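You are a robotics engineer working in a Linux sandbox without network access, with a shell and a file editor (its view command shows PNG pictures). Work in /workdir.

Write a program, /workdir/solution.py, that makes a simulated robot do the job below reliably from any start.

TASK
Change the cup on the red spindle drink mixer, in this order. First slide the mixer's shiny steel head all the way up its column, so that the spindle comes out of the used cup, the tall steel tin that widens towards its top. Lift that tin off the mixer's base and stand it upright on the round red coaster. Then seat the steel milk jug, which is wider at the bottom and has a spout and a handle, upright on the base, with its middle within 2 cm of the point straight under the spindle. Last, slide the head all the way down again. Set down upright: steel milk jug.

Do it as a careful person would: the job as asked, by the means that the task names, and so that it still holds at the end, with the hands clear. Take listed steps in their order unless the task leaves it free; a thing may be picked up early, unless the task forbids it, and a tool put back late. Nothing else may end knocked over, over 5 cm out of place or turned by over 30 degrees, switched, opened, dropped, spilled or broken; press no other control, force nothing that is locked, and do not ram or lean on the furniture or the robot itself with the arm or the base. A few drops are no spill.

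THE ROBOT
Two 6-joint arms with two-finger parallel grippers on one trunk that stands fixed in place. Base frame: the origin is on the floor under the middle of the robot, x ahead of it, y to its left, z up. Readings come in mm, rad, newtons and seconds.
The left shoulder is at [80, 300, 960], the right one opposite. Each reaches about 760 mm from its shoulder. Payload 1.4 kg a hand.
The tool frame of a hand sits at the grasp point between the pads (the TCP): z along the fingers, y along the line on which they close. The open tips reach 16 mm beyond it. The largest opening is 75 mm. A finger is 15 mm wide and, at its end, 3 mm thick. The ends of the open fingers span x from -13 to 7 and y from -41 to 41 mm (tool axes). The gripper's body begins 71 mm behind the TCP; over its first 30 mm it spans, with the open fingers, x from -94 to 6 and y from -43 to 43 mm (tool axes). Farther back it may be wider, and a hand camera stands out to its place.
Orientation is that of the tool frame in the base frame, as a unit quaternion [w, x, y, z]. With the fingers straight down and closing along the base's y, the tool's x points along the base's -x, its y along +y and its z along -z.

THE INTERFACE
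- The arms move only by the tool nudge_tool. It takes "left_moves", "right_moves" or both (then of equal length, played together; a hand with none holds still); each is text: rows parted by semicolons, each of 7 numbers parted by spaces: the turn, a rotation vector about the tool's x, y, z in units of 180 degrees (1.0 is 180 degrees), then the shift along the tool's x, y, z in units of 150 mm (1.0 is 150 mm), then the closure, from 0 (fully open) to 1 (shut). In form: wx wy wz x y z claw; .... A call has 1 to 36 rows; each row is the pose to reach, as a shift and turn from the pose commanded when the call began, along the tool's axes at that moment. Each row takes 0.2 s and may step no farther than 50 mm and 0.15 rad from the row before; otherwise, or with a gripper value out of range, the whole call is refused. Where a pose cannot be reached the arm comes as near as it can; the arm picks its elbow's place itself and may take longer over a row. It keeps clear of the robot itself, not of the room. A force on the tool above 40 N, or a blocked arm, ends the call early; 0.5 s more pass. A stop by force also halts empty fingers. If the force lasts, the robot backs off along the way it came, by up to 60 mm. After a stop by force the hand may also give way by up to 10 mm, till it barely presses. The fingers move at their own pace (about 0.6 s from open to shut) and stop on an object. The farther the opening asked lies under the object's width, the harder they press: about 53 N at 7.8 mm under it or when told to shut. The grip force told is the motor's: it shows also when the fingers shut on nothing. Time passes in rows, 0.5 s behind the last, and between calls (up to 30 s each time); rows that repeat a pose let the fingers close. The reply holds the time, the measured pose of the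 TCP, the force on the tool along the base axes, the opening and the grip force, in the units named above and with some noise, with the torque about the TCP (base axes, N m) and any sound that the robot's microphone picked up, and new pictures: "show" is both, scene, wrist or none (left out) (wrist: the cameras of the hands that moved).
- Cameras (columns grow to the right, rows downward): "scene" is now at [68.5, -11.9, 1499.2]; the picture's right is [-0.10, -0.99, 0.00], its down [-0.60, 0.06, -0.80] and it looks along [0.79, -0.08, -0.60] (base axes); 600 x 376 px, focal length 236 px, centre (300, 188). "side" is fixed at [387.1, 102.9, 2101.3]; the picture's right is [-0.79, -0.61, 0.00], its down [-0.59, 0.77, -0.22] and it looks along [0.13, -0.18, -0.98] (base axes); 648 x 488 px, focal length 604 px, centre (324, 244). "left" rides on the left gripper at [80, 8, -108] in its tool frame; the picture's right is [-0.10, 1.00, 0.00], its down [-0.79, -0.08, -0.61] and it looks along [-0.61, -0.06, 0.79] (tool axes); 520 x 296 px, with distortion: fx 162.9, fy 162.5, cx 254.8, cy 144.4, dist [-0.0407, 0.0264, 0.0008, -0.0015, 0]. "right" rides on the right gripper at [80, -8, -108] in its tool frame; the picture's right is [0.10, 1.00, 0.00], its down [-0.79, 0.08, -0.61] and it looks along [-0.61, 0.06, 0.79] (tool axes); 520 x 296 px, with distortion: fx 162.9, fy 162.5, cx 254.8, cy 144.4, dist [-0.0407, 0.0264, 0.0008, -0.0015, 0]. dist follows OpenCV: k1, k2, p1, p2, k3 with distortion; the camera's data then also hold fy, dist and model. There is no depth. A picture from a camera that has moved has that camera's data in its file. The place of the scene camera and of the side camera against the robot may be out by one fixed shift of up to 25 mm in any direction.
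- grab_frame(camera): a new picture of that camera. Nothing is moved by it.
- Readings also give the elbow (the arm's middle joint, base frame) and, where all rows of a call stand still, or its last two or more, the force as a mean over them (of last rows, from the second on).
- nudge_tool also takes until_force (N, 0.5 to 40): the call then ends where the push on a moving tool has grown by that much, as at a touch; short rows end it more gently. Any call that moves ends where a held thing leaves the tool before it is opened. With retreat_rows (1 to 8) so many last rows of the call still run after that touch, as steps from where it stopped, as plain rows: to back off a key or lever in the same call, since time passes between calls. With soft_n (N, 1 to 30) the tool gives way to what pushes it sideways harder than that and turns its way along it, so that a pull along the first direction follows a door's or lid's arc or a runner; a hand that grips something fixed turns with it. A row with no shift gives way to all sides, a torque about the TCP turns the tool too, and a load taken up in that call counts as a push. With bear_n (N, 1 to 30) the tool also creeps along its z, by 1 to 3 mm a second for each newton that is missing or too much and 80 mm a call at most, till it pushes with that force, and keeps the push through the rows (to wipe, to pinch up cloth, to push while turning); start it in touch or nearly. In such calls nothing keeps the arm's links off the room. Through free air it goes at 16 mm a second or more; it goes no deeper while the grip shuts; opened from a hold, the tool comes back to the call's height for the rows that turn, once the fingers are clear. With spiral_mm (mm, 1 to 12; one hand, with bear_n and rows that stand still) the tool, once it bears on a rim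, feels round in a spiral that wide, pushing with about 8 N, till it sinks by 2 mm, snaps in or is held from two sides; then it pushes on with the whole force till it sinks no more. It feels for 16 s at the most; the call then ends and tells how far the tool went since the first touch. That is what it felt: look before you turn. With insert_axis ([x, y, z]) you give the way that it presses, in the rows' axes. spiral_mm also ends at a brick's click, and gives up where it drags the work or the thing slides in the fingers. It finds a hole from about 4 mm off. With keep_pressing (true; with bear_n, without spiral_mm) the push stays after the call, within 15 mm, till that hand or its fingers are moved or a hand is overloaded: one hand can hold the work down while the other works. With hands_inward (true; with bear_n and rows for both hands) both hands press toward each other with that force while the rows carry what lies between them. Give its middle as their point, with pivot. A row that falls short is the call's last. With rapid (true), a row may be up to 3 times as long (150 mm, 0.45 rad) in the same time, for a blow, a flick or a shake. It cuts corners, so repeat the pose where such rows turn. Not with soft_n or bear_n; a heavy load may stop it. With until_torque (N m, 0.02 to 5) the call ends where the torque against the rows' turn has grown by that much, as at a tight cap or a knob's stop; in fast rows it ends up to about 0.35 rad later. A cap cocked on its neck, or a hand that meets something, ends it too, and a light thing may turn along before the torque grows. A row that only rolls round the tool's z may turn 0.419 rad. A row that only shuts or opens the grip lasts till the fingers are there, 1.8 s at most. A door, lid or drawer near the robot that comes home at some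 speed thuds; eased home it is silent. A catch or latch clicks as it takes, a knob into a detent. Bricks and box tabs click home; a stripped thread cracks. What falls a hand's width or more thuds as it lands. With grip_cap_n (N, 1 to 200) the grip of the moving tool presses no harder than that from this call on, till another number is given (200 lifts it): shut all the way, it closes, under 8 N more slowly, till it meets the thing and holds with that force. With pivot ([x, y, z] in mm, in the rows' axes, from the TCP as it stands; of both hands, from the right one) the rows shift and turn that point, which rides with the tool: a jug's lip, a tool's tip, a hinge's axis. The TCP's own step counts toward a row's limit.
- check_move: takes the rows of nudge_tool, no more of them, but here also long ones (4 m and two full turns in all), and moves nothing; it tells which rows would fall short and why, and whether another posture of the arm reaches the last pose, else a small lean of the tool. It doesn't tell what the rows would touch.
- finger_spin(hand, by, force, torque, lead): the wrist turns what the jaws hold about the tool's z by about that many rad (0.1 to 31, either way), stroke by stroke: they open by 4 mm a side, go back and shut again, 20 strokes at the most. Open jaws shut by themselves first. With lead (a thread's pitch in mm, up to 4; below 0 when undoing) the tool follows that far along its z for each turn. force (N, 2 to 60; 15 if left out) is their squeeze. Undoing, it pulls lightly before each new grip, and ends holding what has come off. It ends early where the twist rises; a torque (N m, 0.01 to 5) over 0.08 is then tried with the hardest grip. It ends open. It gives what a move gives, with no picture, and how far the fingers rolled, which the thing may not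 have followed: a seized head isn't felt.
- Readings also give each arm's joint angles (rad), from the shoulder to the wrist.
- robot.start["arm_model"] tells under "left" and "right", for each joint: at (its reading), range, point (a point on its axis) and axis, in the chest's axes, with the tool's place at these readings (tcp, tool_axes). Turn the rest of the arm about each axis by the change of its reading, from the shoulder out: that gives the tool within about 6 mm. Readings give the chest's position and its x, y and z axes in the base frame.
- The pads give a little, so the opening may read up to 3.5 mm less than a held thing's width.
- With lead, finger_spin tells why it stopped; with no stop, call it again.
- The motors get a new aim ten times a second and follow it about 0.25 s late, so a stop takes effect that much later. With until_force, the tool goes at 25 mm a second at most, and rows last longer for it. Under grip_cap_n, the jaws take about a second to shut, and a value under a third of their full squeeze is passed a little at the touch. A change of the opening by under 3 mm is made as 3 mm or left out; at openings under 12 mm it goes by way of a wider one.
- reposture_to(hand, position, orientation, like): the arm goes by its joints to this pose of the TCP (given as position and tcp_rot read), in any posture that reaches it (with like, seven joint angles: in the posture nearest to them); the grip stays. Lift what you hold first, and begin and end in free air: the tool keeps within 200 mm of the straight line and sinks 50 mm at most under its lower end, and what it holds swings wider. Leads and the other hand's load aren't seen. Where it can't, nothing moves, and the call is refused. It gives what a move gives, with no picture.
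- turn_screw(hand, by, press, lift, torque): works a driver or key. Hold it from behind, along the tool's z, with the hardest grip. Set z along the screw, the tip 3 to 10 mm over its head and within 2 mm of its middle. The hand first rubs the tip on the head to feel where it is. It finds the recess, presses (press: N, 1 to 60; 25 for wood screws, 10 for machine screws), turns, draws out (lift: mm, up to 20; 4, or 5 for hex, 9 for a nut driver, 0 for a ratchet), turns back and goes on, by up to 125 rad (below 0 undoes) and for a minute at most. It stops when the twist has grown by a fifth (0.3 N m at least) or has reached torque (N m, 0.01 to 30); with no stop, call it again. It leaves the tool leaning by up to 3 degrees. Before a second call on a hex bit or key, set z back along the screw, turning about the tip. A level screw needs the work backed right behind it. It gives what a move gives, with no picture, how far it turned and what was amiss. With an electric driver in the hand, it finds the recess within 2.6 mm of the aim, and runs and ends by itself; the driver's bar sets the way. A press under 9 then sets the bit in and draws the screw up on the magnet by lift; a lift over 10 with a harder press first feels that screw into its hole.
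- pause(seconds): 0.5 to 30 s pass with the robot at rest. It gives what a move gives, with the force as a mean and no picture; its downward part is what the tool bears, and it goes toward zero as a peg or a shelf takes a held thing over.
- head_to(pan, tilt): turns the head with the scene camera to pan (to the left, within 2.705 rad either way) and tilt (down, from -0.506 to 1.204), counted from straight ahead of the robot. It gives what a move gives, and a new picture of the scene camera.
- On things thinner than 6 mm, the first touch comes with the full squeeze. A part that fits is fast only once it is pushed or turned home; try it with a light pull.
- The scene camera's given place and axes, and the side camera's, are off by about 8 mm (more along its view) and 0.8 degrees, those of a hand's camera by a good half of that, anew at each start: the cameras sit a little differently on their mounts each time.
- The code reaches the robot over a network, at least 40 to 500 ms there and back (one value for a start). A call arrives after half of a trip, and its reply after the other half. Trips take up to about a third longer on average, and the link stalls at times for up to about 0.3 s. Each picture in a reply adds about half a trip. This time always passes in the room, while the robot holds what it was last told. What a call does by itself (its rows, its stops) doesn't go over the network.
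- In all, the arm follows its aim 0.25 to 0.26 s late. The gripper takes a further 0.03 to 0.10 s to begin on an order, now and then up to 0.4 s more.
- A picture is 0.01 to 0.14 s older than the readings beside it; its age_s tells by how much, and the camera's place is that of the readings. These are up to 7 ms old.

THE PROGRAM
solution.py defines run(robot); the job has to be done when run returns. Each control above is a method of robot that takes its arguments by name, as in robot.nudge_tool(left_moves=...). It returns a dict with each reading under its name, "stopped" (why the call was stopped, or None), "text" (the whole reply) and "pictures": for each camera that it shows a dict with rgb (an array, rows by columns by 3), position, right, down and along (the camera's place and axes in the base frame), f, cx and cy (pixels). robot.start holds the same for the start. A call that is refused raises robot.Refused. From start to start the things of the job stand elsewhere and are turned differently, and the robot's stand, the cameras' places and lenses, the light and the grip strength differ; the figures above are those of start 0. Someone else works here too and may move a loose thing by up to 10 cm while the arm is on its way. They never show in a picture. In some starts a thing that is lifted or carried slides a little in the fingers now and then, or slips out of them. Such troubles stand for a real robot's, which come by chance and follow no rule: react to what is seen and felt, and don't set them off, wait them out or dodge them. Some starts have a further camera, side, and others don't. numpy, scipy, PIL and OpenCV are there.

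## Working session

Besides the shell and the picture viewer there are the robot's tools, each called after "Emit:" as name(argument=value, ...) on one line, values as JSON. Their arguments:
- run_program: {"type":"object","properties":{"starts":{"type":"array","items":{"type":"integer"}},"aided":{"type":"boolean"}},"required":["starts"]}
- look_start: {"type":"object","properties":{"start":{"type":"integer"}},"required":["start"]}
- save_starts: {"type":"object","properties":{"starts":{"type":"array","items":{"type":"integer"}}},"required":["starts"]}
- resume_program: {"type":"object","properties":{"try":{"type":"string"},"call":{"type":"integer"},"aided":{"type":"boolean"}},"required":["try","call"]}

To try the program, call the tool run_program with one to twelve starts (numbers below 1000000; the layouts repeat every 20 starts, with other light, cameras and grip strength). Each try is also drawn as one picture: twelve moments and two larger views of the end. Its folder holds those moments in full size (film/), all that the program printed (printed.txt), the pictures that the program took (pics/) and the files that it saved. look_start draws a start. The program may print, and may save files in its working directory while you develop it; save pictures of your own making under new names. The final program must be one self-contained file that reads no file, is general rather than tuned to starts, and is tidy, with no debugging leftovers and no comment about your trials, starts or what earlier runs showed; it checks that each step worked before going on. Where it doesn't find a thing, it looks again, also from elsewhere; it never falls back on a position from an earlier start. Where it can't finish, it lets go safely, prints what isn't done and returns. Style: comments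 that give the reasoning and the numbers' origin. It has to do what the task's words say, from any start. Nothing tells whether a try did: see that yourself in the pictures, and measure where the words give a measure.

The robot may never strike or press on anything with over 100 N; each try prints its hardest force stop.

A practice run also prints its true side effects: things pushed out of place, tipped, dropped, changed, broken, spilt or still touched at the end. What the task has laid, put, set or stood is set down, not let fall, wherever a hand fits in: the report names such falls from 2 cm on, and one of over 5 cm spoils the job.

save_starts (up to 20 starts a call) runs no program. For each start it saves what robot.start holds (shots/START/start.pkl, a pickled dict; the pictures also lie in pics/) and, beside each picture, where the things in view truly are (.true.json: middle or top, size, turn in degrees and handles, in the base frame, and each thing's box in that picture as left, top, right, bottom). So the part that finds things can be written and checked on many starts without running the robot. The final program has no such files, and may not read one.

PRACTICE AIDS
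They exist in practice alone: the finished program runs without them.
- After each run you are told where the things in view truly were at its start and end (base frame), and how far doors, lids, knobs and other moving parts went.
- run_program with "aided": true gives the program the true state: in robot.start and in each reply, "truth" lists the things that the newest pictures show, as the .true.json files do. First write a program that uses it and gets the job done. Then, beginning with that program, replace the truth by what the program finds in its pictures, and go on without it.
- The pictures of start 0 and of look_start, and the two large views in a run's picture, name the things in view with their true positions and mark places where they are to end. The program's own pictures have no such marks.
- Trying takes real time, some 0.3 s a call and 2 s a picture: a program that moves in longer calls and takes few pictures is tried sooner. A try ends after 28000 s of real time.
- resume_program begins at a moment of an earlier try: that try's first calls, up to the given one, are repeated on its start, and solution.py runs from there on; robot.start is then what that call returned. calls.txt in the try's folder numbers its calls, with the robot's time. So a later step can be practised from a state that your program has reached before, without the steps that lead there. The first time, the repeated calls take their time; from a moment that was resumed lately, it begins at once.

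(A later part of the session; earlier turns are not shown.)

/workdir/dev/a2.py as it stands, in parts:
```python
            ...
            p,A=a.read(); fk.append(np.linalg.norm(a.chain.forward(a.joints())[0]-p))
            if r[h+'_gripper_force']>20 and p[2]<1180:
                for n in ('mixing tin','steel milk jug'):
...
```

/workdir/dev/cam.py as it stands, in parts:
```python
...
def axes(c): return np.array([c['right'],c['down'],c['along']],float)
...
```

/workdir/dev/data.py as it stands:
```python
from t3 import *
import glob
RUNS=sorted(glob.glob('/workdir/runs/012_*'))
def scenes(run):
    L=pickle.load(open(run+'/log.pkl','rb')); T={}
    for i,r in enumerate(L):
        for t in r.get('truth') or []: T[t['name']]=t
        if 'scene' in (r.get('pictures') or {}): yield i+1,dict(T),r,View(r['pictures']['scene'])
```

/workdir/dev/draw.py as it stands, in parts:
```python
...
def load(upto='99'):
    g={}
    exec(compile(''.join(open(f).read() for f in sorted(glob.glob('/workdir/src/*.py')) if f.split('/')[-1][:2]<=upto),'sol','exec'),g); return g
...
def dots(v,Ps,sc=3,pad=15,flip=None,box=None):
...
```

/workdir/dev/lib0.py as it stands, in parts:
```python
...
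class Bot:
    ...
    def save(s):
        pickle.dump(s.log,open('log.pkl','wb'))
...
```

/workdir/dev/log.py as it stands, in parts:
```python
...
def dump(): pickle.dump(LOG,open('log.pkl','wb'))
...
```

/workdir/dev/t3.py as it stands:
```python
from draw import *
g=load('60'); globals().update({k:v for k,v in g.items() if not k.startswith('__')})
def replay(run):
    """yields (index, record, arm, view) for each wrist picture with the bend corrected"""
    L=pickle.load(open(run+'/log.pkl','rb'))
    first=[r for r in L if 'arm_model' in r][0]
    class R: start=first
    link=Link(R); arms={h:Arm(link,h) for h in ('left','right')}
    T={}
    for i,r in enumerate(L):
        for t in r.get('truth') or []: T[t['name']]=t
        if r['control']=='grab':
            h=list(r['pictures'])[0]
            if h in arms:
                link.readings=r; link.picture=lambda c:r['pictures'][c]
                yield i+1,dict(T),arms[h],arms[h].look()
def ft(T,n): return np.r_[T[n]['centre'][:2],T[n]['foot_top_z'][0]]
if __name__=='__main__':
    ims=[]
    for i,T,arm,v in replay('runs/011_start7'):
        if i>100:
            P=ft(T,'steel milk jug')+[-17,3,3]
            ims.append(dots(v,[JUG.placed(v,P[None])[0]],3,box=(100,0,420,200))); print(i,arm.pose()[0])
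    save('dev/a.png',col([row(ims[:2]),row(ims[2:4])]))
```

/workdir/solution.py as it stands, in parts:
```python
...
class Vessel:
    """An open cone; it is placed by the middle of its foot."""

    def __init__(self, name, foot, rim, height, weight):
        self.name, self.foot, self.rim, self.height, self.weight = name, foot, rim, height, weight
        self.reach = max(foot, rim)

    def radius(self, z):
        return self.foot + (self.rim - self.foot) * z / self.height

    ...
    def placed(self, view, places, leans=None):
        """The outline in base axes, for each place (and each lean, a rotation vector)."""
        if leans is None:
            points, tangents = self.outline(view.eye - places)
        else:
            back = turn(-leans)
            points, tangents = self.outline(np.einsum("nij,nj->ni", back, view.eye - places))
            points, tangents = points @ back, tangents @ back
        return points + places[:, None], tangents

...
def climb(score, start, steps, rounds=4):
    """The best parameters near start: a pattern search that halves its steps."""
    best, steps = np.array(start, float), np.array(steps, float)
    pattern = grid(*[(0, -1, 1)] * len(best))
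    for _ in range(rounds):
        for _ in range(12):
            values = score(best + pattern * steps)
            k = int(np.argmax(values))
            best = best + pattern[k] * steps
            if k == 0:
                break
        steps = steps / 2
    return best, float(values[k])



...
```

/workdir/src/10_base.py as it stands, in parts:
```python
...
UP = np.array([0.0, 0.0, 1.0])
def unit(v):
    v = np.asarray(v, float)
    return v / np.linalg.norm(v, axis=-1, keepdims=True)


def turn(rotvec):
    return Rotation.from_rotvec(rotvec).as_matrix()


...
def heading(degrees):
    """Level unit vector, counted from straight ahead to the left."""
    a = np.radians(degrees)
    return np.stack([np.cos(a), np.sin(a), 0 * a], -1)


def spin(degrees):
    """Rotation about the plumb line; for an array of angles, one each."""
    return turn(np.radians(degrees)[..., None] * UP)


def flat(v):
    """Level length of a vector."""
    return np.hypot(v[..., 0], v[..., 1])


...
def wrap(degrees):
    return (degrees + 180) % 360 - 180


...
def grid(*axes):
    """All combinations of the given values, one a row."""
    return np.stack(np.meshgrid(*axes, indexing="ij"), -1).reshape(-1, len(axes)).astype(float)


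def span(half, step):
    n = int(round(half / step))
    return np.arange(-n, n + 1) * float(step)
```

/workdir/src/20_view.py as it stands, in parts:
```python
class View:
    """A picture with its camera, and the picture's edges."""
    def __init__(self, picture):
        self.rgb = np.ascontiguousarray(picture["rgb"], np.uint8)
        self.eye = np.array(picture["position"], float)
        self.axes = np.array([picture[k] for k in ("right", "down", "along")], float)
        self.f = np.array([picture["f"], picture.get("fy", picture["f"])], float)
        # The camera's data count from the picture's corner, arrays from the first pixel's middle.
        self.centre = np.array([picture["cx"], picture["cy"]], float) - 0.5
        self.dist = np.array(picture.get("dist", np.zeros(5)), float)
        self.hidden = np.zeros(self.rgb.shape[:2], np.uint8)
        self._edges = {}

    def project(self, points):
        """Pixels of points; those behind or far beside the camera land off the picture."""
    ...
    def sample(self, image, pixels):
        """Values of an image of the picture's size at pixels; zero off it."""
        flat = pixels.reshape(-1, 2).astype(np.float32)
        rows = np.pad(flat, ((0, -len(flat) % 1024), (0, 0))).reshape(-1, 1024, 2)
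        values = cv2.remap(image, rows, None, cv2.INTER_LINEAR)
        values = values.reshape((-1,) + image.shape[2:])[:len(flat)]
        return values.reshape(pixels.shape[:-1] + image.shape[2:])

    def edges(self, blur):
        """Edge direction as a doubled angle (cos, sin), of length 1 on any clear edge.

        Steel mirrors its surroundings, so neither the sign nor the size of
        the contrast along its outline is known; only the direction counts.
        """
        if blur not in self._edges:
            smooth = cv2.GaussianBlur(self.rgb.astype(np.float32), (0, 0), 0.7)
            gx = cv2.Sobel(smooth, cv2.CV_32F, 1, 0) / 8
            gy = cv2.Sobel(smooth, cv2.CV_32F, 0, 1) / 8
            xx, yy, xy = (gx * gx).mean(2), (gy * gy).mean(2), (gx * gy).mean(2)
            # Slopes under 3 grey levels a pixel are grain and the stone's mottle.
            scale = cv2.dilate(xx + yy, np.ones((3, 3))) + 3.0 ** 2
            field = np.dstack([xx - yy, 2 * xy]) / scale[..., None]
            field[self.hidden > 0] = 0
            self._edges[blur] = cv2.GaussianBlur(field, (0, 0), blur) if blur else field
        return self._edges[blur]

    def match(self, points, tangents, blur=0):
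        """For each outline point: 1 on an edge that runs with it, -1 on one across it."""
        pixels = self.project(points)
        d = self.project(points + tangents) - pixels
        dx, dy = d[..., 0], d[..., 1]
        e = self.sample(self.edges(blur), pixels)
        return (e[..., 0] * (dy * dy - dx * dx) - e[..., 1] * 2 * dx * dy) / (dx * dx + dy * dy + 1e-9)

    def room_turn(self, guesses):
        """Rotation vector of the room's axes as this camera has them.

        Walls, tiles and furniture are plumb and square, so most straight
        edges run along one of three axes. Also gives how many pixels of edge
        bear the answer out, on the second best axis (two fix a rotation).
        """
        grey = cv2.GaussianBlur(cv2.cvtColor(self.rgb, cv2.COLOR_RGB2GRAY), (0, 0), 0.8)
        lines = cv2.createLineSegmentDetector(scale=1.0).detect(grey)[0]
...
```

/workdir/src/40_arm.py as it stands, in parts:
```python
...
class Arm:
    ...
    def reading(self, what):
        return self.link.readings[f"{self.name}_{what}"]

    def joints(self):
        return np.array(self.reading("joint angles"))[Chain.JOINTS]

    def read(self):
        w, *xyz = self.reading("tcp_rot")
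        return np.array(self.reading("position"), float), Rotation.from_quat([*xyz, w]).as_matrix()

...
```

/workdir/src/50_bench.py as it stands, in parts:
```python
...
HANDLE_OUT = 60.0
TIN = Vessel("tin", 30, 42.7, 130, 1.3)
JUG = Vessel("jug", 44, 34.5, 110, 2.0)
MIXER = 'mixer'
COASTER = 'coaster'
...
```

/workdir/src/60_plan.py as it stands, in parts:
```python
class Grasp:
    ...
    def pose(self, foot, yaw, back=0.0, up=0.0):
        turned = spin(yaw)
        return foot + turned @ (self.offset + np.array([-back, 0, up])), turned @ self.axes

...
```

View /workdir/dev/a.png

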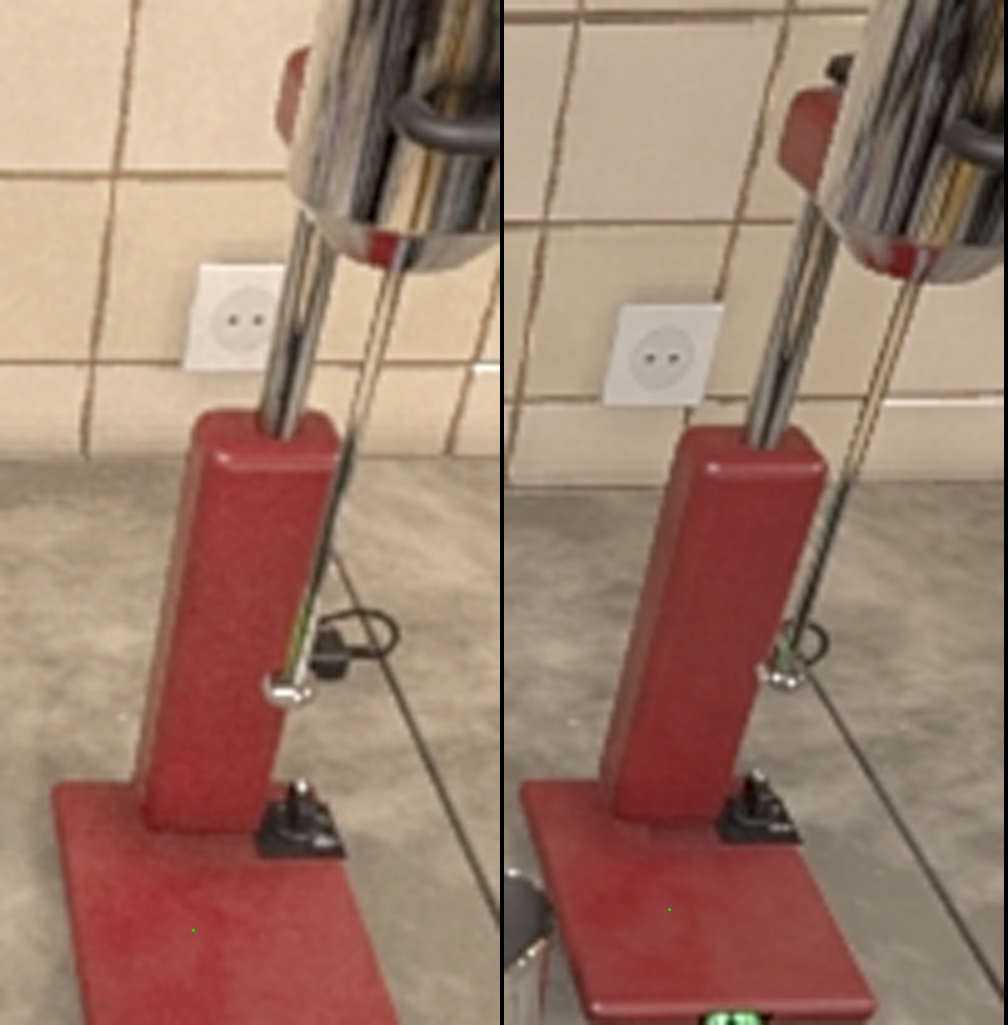

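```bash
cd /workdir; cp -r src dev/src_ctx2; python3 - <<'E'
s=open('src/20_view.py').read()
old=s[s.index('    def match(self'):s.index('    def room_turn')]
new='''    def redness(self):
        """1 on red paint, 0 on all else: under warm light the stone's (R-G)/(R+G) stays below 0.2."""
        red, green, blue = np.moveaxis(cv2.GaussianBlur(self.rgb.astype(np.float32), (0, 0), 0.7), -1, 0)
        other = np.maximum(green, blue)
        return np.clip(((red - other) / (red + other + 10) - 0.2) / 0.15, 0, 1)

    def red_slopes(self, blur):
        """Which way it gets redder; of length 1 on the border of red paint."""
        if ("red", blur) not in self._fields:
            red = cv2.GaussianBlur(self.redness(), (0, 0), 1.0 + blur)
            field = np.dstack([cv2.Sobel(red, cv2.CV_32F, 1, 0), cv2.Sobel(red, cv2.CV_32F, 0, 1)])
            field[self.hidden > 0] = 0
            self._fields["red", blur] = field * np.float32((1.0 + blur) * 3.1 / 8)
        return self._fields["red", blur]

    def match(self, points, tangents, blur=0, red=False):
        """For each outline point: 1 on an edge that runs with it, -1 on one across it.

        With red, half of that goes by whether red lies to the tangent's left.
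        """
        pixels = self.project(points)
        d = self.project(points + tangents) - pixels
        dx, dy = np.moveaxis(d / (np.linalg.norm(d, axis=-1, keepdims=True) + 1e-9), -1, 0)
        e = self.sample(self.edges(blur), pixels)
        score = e[..., 0] * (dy * dy - dx * dx) - e[..., 1] * 2 * dx * dy
        if red:
            e = self.sample(self.red_slopes(blur), pixels)
            score = (score + e[..., 0] * dy - e[..., 1] * dx) / 2
        return score

'''
s=s.replace(old,new).replace('self._edges = {}','self._fields = {}').replace('if blur not in self._edges:','if ("edge", blur) not in self._fields:').replace('self._edges[blur]','self._fields["edge", blur]')
open('src/20_view.py','w').write(s)
E
cat > src/30_shapes.py <<'E'


class Shape:
    """A thing known by its outline. Sizes are in mm, measured in pictures against known places."""

    red = False

    def __init__(self, name):
        self.name = name

    def outline(self, eye):
        """Points, tangents and weights of the outline, for eyes (rows) in the thing's own axes."""
        raise NotImplementedError

    def fit(self, view, places, turns, blur=0):
        """How well the outline lies on the picture's edges, for each place and rotation matrix."""
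        turns = np.broadcast_to(turns, (len(places), 3, 3))
        scores = []
        for k in range(0, len(places), 4000):  # in batches, to bound the memory
            place, back = places[k:k + 4000], turns[k:k + 4000].swapaxes(1, 2)
            points, tangents, weights = self.outline(np.einsum("nij,nj->ni", back, view.eye - place))
            match = view.match(points @ back + place[:, None], tangents @ back, blur, self.red)
            scores.append((match * weights).sum(-1) / weights.sum(-1))
        return np.concatenate(scores)


def joined(eye, *parts):
    """One outline from parts, each (points, tangents, the part's weight in all)."""
    points = [np.broadcast_to(p, (len(eye),) + p.shape[-2:]) for p, _, _ in parts]
    tangents = [np.broadcast_to(t, p.shape) for p, (_, t, _) in zip(points, parts)]
    weights = [np.broadcast_to(w / p.shape[1], p.shape[:2]) for p, (_, _, w) in zip(points, parts)]
    return np.concatenate(points, 1), np.concatenate(tangents, 1), np.concatenate(weights, 1)


def facing(eye, radius):
    """The eyes' bearing from an upright axis, and half the arc that they see of a circle round it."""
    distance = np.hypot(eye[:, 0:1], eye[:, 1:2])
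    half = np.degrees(np.arccos(np.clip(radius / distance, -0.95, 0.95)))
    return np.degrees(np.arctan2(eye[:, 1:2], eye[:, 0:1])), half


def flanks(eye, low, high, weight):
    """The two sides of an upright cone between two (radius, height)."""
    slope = (high[0] - low[0]) / (high[1] - low[1])
    toward, half = facing(eye, low[0] + slope * (eye[:, 2:] - low[1]))
    radius, z = np.linspace(low, high, 18)[1:-1].T[..., None]
    return [(radius * out + z * UP, out * slope + UP, weight / 2)
            for out in (heading(toward - half), heading(toward + half))]


def wire(corners, weight, count=16):
    """Points along a bent line."""
    corners = np.asarray(corners, float)
    at = np.linspace(0, len(corners) - 1, count + 2)[1:-1]
    steps = np.diff(corners, axis=0)[at.astype(int)]
    return corners[at.astype(int)] + steps * (at % 1)[:, None], unit(steps), weight


def tube(eye, line, radius):
    """The two sides of a round bar along a line (points, tangents, weight)."""
    points, tangents, weight = line
    aside = radius * unit(np.cross(points - eye[:, None], tangents))
    return [(points + aside, tangents, weight / 2), (points - aside, tangents, weight / 2)]


class Vessel(Shape):
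    """An open cone; it is placed by the middle of its foot."""

    def __init__(self, name, foot, rim, height, weight):
        super().__init__(name)
        self.foot, self.rim, self.height, self.weight = foot, rim, height, weight
        self.reach = max(foot, rim)

    def radius(self, z):
        return self.foot + (self.rim - self.foot) * z / self.height

    def lip(self, around):
        return self.rim * heading(around) + self.height * UP

    def parts(self, eye, flank_weight=40):
        toward, half = facing(eye, self.radius(eye[:, 2:]))
        # From below the rim its far half is hidden; the near half then counts twice.
        around = toward + np.where(eye[:, 2:] > self.height, 180.0, half) * (np.arange(40) - 19.5) / 20
        foot = toward + half * np.linspace(-0.9, 0.9, 16)
        return [(self.lip(around), self.lip(around + 1) - self.lip(around - 1), 40),
                (self.foot * heading(foot), heading(foot + 90), flank_weight / 2),
                *flanks(eye, (self.foot, 0), (self.rim, self.height), flank_weight)]

    def outline(self, eye):
        return joined(eye, *self.parts(eye))


class Jug(Vessel):
    """Its handle points along its own x, its spout the other way."""

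    HANDLE = np.array([(36, 0, 100), (48, 0, 104), (60, 0, 101), (69, 0, 92), (75, 0, 80),
                       (71, 0, 66), (63, 0, 52), (52, 0, 40), (42, 0, 32)], float)
    SPOUT = 14.0

    def lip(self, around):
        out = self.rim + self.SPOUT * np.exp(-(wrap(around - 180) / 22) ** 2)
        return out[..., None] * heading(around) + self.height * UP

    def outline(self, eye):
        points, tangents, _ = wire(self.HANDLE, 0)
        # The body hides the part of the handle whose line of sight passes through it.
        sight = eye[:, None] - points
        along = np.maximum(-(points[:, :2] * sight[..., :2]).sum(-1) / flat(sight) ** 2, 0)
        nearest = points + along[..., None] * sight
        seen = (flat(nearest) > self.radius(nearest[..., 2])) | (nearest[..., 2] > self.height + 10)
        # The flanks mirror the counter and often vanish against it, so they count for less.
        points, tangents, weights = joined(eye, *self.parts(eye, 24), *tube(eye, (points, tangents, 16), 3))
        weights[:, -32:] *= np.tile(seen, 2)
        return points, tangents, weights


class Coaster(Shape):
    """Placed by the middle of its top; the red print ends short of the cork's edge."""

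    red = True
    RADIUS, PRINT, THICK = 50.0, 44.0, 5.0

    def outline(self, eye):
        around = np.arange(0, 360, 10)
        return joined(eye, (self.PRINT * heading(around), heading(around + 90), 1))


class Mixer(Shape):
    """The red base and column, placed by the seat: the base's top under the spindle."""

    red = True
    BASE = (-70, 140), (-80, 80), (-20, 0)
    COLUMN = (75, 135), (-30, 30), (-6, 230)
    ROUND = 6.0

    def outline(self, eye):
        parts = []
        for box in (self.BASE, self.COLUMN):
            box = np.array(box) + (self.ROUND, -self.ROUND)
            for axis, i, j in grid(range(3), (0, 1), (0, 1)).astype(int):
                along, a, b = np.roll(np.eye(3), -axis, 0)
                ends = box[axis][:, None] * along + (a @ box[:, i]) * a + (b @ box[:, j]) * b
                points, _, length = wire(ends, np.ptp(box[axis]), 8)
                # An edge is on the outline where the eye sees just one of its two faces.
                one, two = ((eye - points[0]) @ face > 0 for face in (a * (2 * i - 1), b * (2 * j - 1)))
                way = (one.astype(float) - two)[:, None, None] * (2 * i - 1) * (2 * j - 1) * along
                if way.any():
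                    out = np.cross(way, eye[:, None] - points)
                    out /= np.linalg.norm(out, axis=-1, keepdims=True) + 1e-9
                    parts.append((points + self.ROUND * out, way, length * (one != two)[:, None]))
        return joined(eye, *parts)


class Head(Shape):
    """The mixer's steel head with its handle, placed by the seat plus its lift."""

    PROFILE = [(22, 240), (44, 262), (44, 345), (20, 375)]  # radius and height
    BAR = np.array([-70.0, 0.0, 300.0])
    BAR_HALF = 30
    TIP = 56.0  # the spindle's end
    TRAVEL = 120.0

    def outline(self, eye):
        parts = []
        for low, high in zip(self.PROFILE, self.PROFILE[1:]):
            parts += flanks(eye, low, high, np.hypot(*np.subtract(high, low)))
        bar = wire([self.BAR - (0, self.BAR_HALF, 0), self.BAR + (0, self.BAR_HALF, 0)], 2 * self.BAR_HALF)
        return joined(eye, *parts, *tube(eye, bar, 6))


def climb(score, start, steps, rounds=4):
    """The best parameters near start: a pattern search that halves its steps."""
    best, steps = np.array(start, float), np.array(steps, float)
    pattern = grid(*[(0, -1, 1) if step else (0,) for step in steps])
    for _ in range(rounds):
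        for _ in range(12):
            values = score(best + pattern * steps)
            k = int(np.argmax(values))
            best = best + pattern[k] * steps
            if k == 0:
                break
        steps = steps / 2
    return best, float(values[k])


def search(score, guesses, steps, blur=1.5, starts=6):
    """The best parameters and their score: the guesses are ranked on blurred edges, then refined."""
    order = np.argsort(-score(guesses, blur))
    picks = []
    for k in order[:300]:
        if len(picks) < starts and all((np.abs(guesses[k] - p) > 2.5 * np.array(steps)).any() for p in picks):
            picks.append(guesses[k])
    return max((climb(lambda x: score(x, 0), pick, steps, 3) for pick in picks), key=lambda found: found[1])
E
sed -i 's/^JUG = Vessel/JUG = Jug/; s/^MIXER = .*/MIXER = Mixer("mixer")/; s/^COASTER = .*/COASTER = Coaster("coaster")\nHEAD = Head("head")/' src/50_bench.py
cat >> dev/data.py <<'E'
def truth(T,t):
    if t is MIXER: return np.array(T['drink mixer base']['top'],float),T['drink mixer']['yaw']+90
    if t is HEAD: return np.array(T['drink mixer base']['top'],float)+T['mixer head']['now']*UP,T['drink mixer']['yaw']+90
    x=T[{TIN:'mixing tin',JUG:'steel milk jug',COASTER:'cork coaster'}[t]]
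    p=np.r_[x['centre'][:2],x['foot_top_z'][1 if t is COASTER else 0]]
    return (p-16*heading(x['yaw']) if t is JUG else p),x['yaw']
def outl(t,v,p,yaw=0,R=None):
    R=spin(yaw) if R is None else R
    P,_,w=t.outline(((v.eye-p)@R)[None]); return (P[0]@R.T+p)[w[0]>0]
def level(v):
    room,sup=v.room_turn(np.radians(grid(*[span(2,2)]*3))); v.axes=v.axes@turn(room); return np.degrees(room),sup
E
cat > dev/a4.py <<'E'
from data import *
import time
ims=[]
for run in RUNS:
    S=list(scenes(run)); i,T,r,v=S[2]; room,sup=level(v)
    p,yaw=truth(T,MIXER); t0=time.time()
    x,s=search(lambda x,b:MIXER.fit(v,x[:,:3],spin(x[:,3]),b),np.r_[p,0]+grid(span(32,8),span(32,8),span(30,10),[0]),(4,4,4,2))
    d=x[:3]-p; out=[]
    for t in (TIN,JUG,COASTER,HEAD):
        q,y=truth(T,t); f,sc=search(lambda x,b:t.fit(v,x,spin(y),b),q+d+grid(span(12,4),span(12,4),[0]),(2,2,0)); out.append('%s %s %.2f'%(t.name,(f-q-d)[:2],sc))
    print(run[-2:],room,int(sup),d,'%.1f %.2f'%(x[3],s),*out,'%.1fs'%(time.time()-t0))
    if len(ims)<2: ims.append(dots(v,[outl(t,v,truth(T,t)[0]+d,truth(T,t)[1]) for t in (MIXER,TIN,JUG,COASTER,HEAD)],3))
save('dev/a.png',row(ims))
E
python3 dev/a4.py
```

```text
20 [-0.2 -0.1 -0. ] 3213 [-16. -12.  11.] 0.0 0.47 tin [ 6.5 -2. ] 0.40 jug [-4.   2.5] 0.41 coaster [1. 1.] 0.57 head [ 7.5 -4. ] 0.34 1.0s
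21 [0.2 0.  0. ] 3039 [29. -4. -3.] 0.0 0.47 tin [ 7.  -1.5] 0.40 jug [-4.5  4. ] 0.36 coaster [ 0. 12.] 0.67 head [ 7. -4.] 0.34 1.0s
22 [-0.1  0.4 -0.5] 3136 [  3. -13.  -6.] -1.5 0.43 tin [ 8.  -4.5] 0.37 jug [-2.   4.5] 0.43 coaster [-0.5 12.5] 0.47 head [ 8.5 -5.5] 0.34 1.0s
23 [ 0.2  0.5 -0.2] 3571 [ 7.  3. -1.] 0.5 0.47 tin [ 5. -3.] 0.39 jug [-5.5  4. ] 0.40 coaster [-5. 13.] 0.54 head [ 6.5 -7.5] 0.30 1.0s
24 [ 0.4  0.3 -0. ] 3020 [ 19. -16.  -7.] -1.0 0.40 tin [10.5 -4.5] 0.37 jug [-5.5  8. ] 0.38 coaster [-5.5 20. ] 0.42 head [15.5 -7.5] 0.33 0.7s
25 [ 0.3 -0.2 -0.2] 2903 [ 27. -10.  -9.] -0.5 0.44 tin [ 8. -4.] 0.38 jug [-3.  8.] 0.42 coaster [-5.5 16. ] 0.50 head [13.5 -7. ] 0.37 1.2s
26 [0.1 0.3 0.6] 3376 [ 11. -12.  -6.] 0.0 0.45 tin [-3.   0.5] 0.38 jug [-4.5  5.5] 0.43 coaster [ 1.  11.5] 0.49 head [10.  -4.5] 0.35 1.2s
28 [ 0.  -0.8 -0.1] 2992 [15. -8. -1.] 0.0 0.48 tin [5.5 1. ] 0.39 jug [-3.5  3.5] 0.42 coaster [1.  3.5] 0.53 head [ 8.5 -4. ] 0.38 1.3s
30 [-0.4  0.5  0.2] 2870 [  6. -20.  -6.] 1.0 0.44 tin [ 8.  -1.5] 0.35 jug [-5.   3.5] 0.35 coaster [0.5 9. ] 0.49 head [10. -8.] 0.33 1.3s
31 [ 0.3 -0.8  0.4] 2966 [ -1. -16.   0.] 0.0 0.47 tin [ 2.5 -1.5] 0.41 jug [-6.5  1.5] 0.42 coaster [-1.5  5.5] 0.67 head [-6.5  3. ] 0.27 0.6s
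34 [ 0.3 -0.3 -0.2] 2866 [18.  4.  4.] 1.0 0.46 tin [ 7. -2.] 0.37 jug [-6.   5.5] 0.42 coaster [-3.5 14. ] 0.54 head [ 6.5 -4.5] 0.35 0.6s
36 [ 0.3 -0.4  0. ] 2870 [19. -3.  1.] 0.5 0.46 tin [ 8.  -3.5] 0.38 jug [-2.  4.] 0.42 coaster [-1. 13.] 0.63 head [12. -7.] 0.30 0.7s
```

View /workdir/dev/a.png

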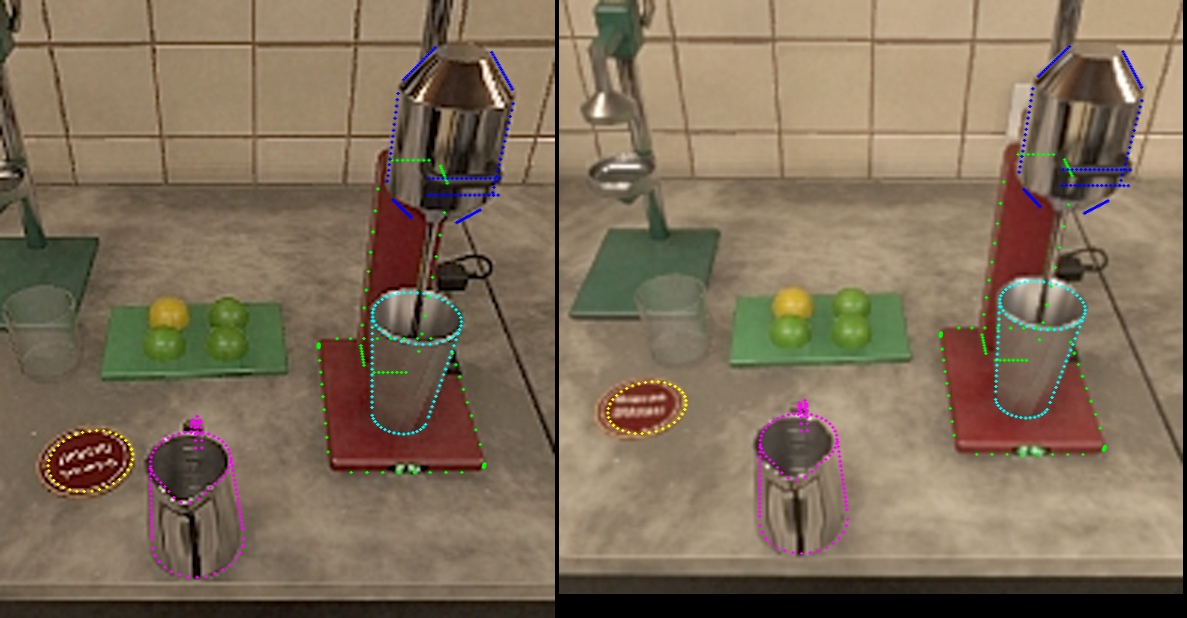

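```bash
cd /workdir; cat > dev/cache.py <<'E'
from data import *
out=[]
for run in RUNS:
    if run[-2:] in ('24','34','31','20'): lim={'24':32,'34':20,'31':18,'20':68}[run[-2:]]
    else: lim=999
    for i,T,r,v in scenes(run):
        if i<=lim and i>4: level(v); v._fields={}; out.append(dict(run=run[-2:],i=i,T=T,cam='scene',v=v.__dict__,held=False,tcp=None))
    for i,T,arm,v in replay(run):
        if i<=lim: out.append(dict(run=run[-2:],i=i,T=T,cam=arm.name,v=v.__dict__,held=arm.reading('gripper_force')>20,tcp=arm.pose(),bend=arm.bend,read=arm.read(),q=arm.joints(),opening=arm.reading('opening')))
pickle.dump(out,open('dev/cache.pkl','wb')); print(len(out))
E
python3 dev/cache.py; cat >> dev/data.py <<'E'
def cached(name='dev/cache.pkl'):
    D=pickle.load(open(name,'rb'))
    for d in D:
        v=View.__new__(View); v.__dict__.update(d['v']); d['v']=v
    return D
E
cat > dev/calib.py <<'E'
from data import *
import time
D=[d for d in cached() if not d['held']]
D=[d for k,d in enumerate(D) if d['cam']!='scene' or k%2==0]
ALL=(MIXER,TIN,JUG,COASTER,HEAD)
def vis(d,t):
    p,y=truth(d['T'],t); v=d['v']; uv=v.project(outl(t,v,p,y)); H,W=v.rgb.shape[:2]
    ok=(uv[:,0]>0)&(uv[:,0]<W)&(uv[:,1]>0)&(uv[:,1]<H)&(v.sample(v.hidden,uv)==0)
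    return ok.mean()>0.5
def sc(d,ts,X,b=0):
    return sum(t.fit(d['v'],truth(d['T'],t)[0]+X,spin(truth(d['T'],t)[1]),b) for t in ts)
for d in D: d['ts']=[t for t in ALL if vis(d,t)]
D=[d for d in D if len(d['ts'])>=3]
print(len(D),sum(d['cam']=='scene' for d in D))
last={}
for d in D:
    k=(d['run'],d['cam']); G=last[k]+grid(span(18,6),span(18,6),span(12,6)) if k in last else grid(span(42,6),span(30,6),span(24,6))
    d['x'],s=search(lambda X,b:sc(d,d['ts'],X,b),G,(3,3,3),starts=2); last.setdefault(k,d['x'])
    d['v']._fields={k:f for k,f in d['v']._fields.items() if k[1]==0}
M=np.array([MIXER.BASE,MIXER.COLUMN],float); MIXER.BASE,MIXER.COLUMN=M; HEAD.PROFILE=np.array(HEAD.PROFILE,float)
def arr(a,idx): return (lambda:a[idx]),(lambda x:a.__setitem__(idx,x))
def sym(a): return (lambda:a[1]),(lambda x:a.__setitem__(slice(None),(-x,x)))
def att(o,n): return (lambda:getattr(o,n)),(lambda x:setattr(o,n,x))
P={'bx0':(MIXER,arr(M,(0,0,0))),'bx1':(MIXER,arr(M,(0,0,1))),'by':(MIXER,sym(M[0,1])),'bz0':(MIXER,arr(M,(0,2,0))),'cx0':(MIXER,arr(M,(1,0,0))),'cx1':(MIXER,arr(M,(1,0,1))),'cy':(MIXER,sym(M[1,1])),'cz':(MIXER,arr(M,(1,2,1))),'round':(MIXER,att(MIXER,'ROUND')),
 'print':(COASTER,att(COASTER,'PRINT')),'jfoot':(JUG,att(JUG,'foot')),'jrim':(JUG,att(JUG,'rim')),'jh':(JUG,att(JUG,'height')),'spout':(JUG,att(JUG,'SPOUT')),'tfoot':(TIN,att(TIN,'foot')),'trim':(TIN,att(TIN,'rim')),'th':(TIN,att(TIN,'height')),'barx':(HEAD,arr(HEAD.BAR,0)),'barz':(HEAD,arr(HEAD.BAR,2))}
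for i in range(4): P['hr%d'%i]=HEAD,arr(HEAD.PROFILE,(i,0)); P['hz%d'%i]=HEAD,arr(HEAD.PROFILE,(i,1))
for it in range(5):
    for n,(t,(get,put)) in P.items():
        x0=get(); vals=[]; xs=x0+(np.array([0,-6,-3,-1.5,1.5,3,6]) if it<2 else np.array([0,-1.5,-.5,.5,1.5]))
        for x in xs: put(x); vals.append(sum(sc(d,[t],d['x'][None])[0] for d in D if t in d['ts']))
        put(xs[np.argmax(vals)])
    tot=0
    for d in D: d['x'],s=climb(lambda X:sc(d,d['ts'],X),d['x'],(2,2,2),3); tot+=s/len(d['ts'])
    print('%.3f'%(tot/len(D)),{n:float(g()) for n,(t,(g,_)) in P.items()},flush=True)
pickle.dump({(d['run'],d['i']):d['x'] for d in D},open('dev/shifts.pkl','wb'))
E
time python3 dev/calib.py
```

```text
337
179 46
0.363 {'bx0': -68.5, 'bx1': 134.0, 'by': 78.5, 'bz0': -20.0, 'cx0': 78.0, 'cx1': 135.0, 'cy': 31.5, 'cz': 236.0, 'round': 7.5, 'print': 41.0, 'jfoot': 44.0, 'jrim': 34.5, 'jh': 110.0, 'spout': 8.0, 'tfoot': 30.0, 'trim': 42.7, 'th': 130.0, 'barx': -68.5, 'barz': 300.0, 'hr0': 22.0, 'hz0': 240.0, 'hr1': 44.0, 'hz1': 262.0, 'hr2': 44.0, 'hz2': 342.0, 'hr3': 14.0, 'hz3': 369.0}
0.375 {'bx0': -70.0, 'bx1': 135.5, 'by': 78.5, 'bz0': -20.0, 'cx0': 79.5, 'cx1': 132.0, 'cy': 31.5, 'cz': 237.5, 'round': 7.5, 'print': 39.5, 'jfoot': 44.0, 'jrim': 34.5, 'jh': 110.0, 'spout': 8.0, 'tfoot': 30.0, 'trim': 42.7, 'th': 130.0, 'barx': -68.5, 'barz': 300.0, 'hr0': 22.0, 'hz0': 240.0, 'hr1': 44.0, 'hz1': 262.0, 'hr2': 44.0, 'hz2': 342.0, 'hr3': 15.5, 'hz3': 367.5}
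0.381 {'bx0': -69.5, 'bx1': 136.0, 'by': 78.5, 'bz0': -20.0, 'cx0': 80.0, 'cx1': 132.5, 'cy': 32.0, 'cz': 237.0, 'round': 8.0, 'print': 39.0, 'jfoot': 43.5, 'jrim': 34.0, 'jh': 110.0, 'spout': 9.5, 'tfoot': 30.0, 'trim': 43.2, 'th': 130.5, 'barx': -68.0, 'barz': 300.0, 'hr0': 22.5, 'hz0': 240.0, 'hr1': 44.0, 'hz1': 262.0, 'hr2': 44.0, 'hz2': 342.0, 'hr3': 17.0, 'hz3': 367.0}
0.382 {'bx0': -69.5, 'bx1': 136.5, 'by': 78.5, 'bz0': -20.0, 'cx0': 80.5, 'cx1': 132.5, 'cy': 32.5, 'cz': 237.5, 'round': 8.5, 'print': 39.0, 'jfoot': 43.5, 'jrim': 34.0, 'jh': 110.0, 'spout': 9.0, 'tfoot': 30.0, 'trim': 43.2, 'th': 130.5, 'barx': -67.5, 'barz': 300.0, 'hr0': 22.5, 'hz0': 240.0, 'hr1': 44.0, 'hz1': 262.0, 'hr2': 44.0, 'hz2': 342.0, 'hr3': 18.5, 'hz3': 365.5}
0.382 {'bx0': -69.5, 'bx1': 137.0, 'by': 78.5, 'bz0': -20.0, 'cx0': 80.5, 'cx1': 132.0, 'cy': 32.5, 'cz': 237.5, 'round': 8.5, 'print': 39.0, 'jfoot': 43.5, 'jrim': 34.0, 'jh': 110.0, 'spout': 9.0, 'tfoot': 30.0, 'trim': 43.2, 'th': 130.5, 'barx': -67.0, 'barz': 300.0, 'hr0': 22.5, 'hz0': 240.0, 'hr1': 44.0, 'hz1': 262.0, 'hr2': 44.0, 'hz2': 342.0, 'hr3': 20.0, 'hz3': 365.0}sol:13: RuntimeWarning: invalid value encountered in divide

real	5m56.777s
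user	5m52.426s
sys	0m3.095s
```

```bash
cd /workdir; python3 - <<'E'
s=open('src/30_shapes.py').read()
s=s.replace('BASE = (-70, 140), (-80, 80), (-20, 0)','BASE = (-70, 138), (-79, 79), (-20, 0)').replace('COLUMN = (75, 135), (-30, 30), (-6, 230)','COLUMN = (80, 132), (-32, 32), (-8, 237)').replace('ROUND = 6.0','ROUND = 8.5').replace('SPOUT = 14.0','SPOUT = 9.0').replace('50.0, 44.0, 5.0','50.0, 39.0, 5.0').replace('[(22, 240), (44, 262), (44, 345), (20, 375)]','[(22, 240), (44, 262), (44, 342), (20, 365)]')
open('src/30_shapes.py','w').write(s)
s=open('src/50_bench.py').read()
s=s.replace('"tin", 30, 42.7, 130,','"tin", 30, 43, 130,').replace('"jug", 44, 34.5, 110,','"jug", 43.5, 34, 110,')
open('src/50_bench.py','w').write(s)
E
cat > dev/a4.py <<'E'
from data import *
D=cached(); X=pickle.load(open('dev/shifts.pkl','rb'))
ims=[]
for d in D:
    if d['cam']!='scene' and not d['held'] and d['run'] in ('23','36','26') and np.linalg.norm(d['v'].eye-truth(d['T'],COASTER)[0])<400 and len(ims)<3 and flat(truth(d['T'],COASTER)[0]-truth(d['T'],TIN)[0])>50:
        v=d['v']; p=truth(d['T'],COASTER)[0]+X.get((d['run'],d['i']),0); c=v.project(p).astype(int)
        if 0<c[1]<296 and 100<c[0]<420: ims.append(dots(v,[outl(COASTER,v,p)],4,box=(c[0]-50,max(c[1]-35,0),c[0]+50,max(c[1]-35,0)+70)))
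ims2=[]
for d in D:
    if d['run']=='22' and d['i'] in (9,14,73,75):
        v=d['v']; x=X.get((d['run'],d['i']),X[('22',71)]); print(d['i'],x)
        ims2.append(dots(v,[outl(t,v,truth(d['T'],t)[0]+x,truth(d['T'],t)[1]) for t in (MIXER,TIN,JUG,HEAD)],2,box=(90,0,430,200)))
save('dev/a.png',col([row(ims),row(ims2[:2]),row(ims2[2:])]))
E
python3 dev/a4.py
```

```text
Traceback (most recent call last):
  File "/workdir/dev/a4.py", line 11, in <module>
    v=d['v']; x=X.get((d['run'],d['i']),X[('22',71)]); print(d['i'],x)
                                        ~^^^^^^^^^^^
KeyError: ('22', 71)
```

View /workdir/dev/a.png

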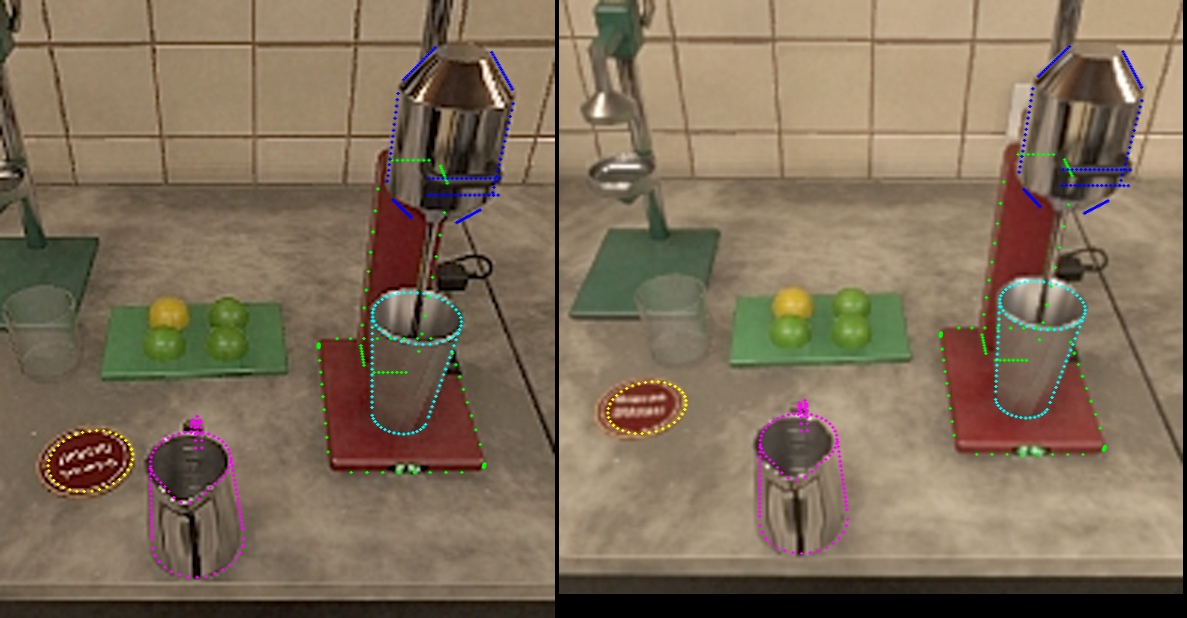

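```bash
cd /workdir; sed -i "s/X\[('22',71)\]/X[('22',9)]/" dev/a4.py; python3 dev/a4.py
```

```text
9 [-9.8  3.5  2.5]
14 [-5.8 -7.8  4.2]
73 [-7.   1.8  4.5]
75 [-6.2  0.   4.5]
```

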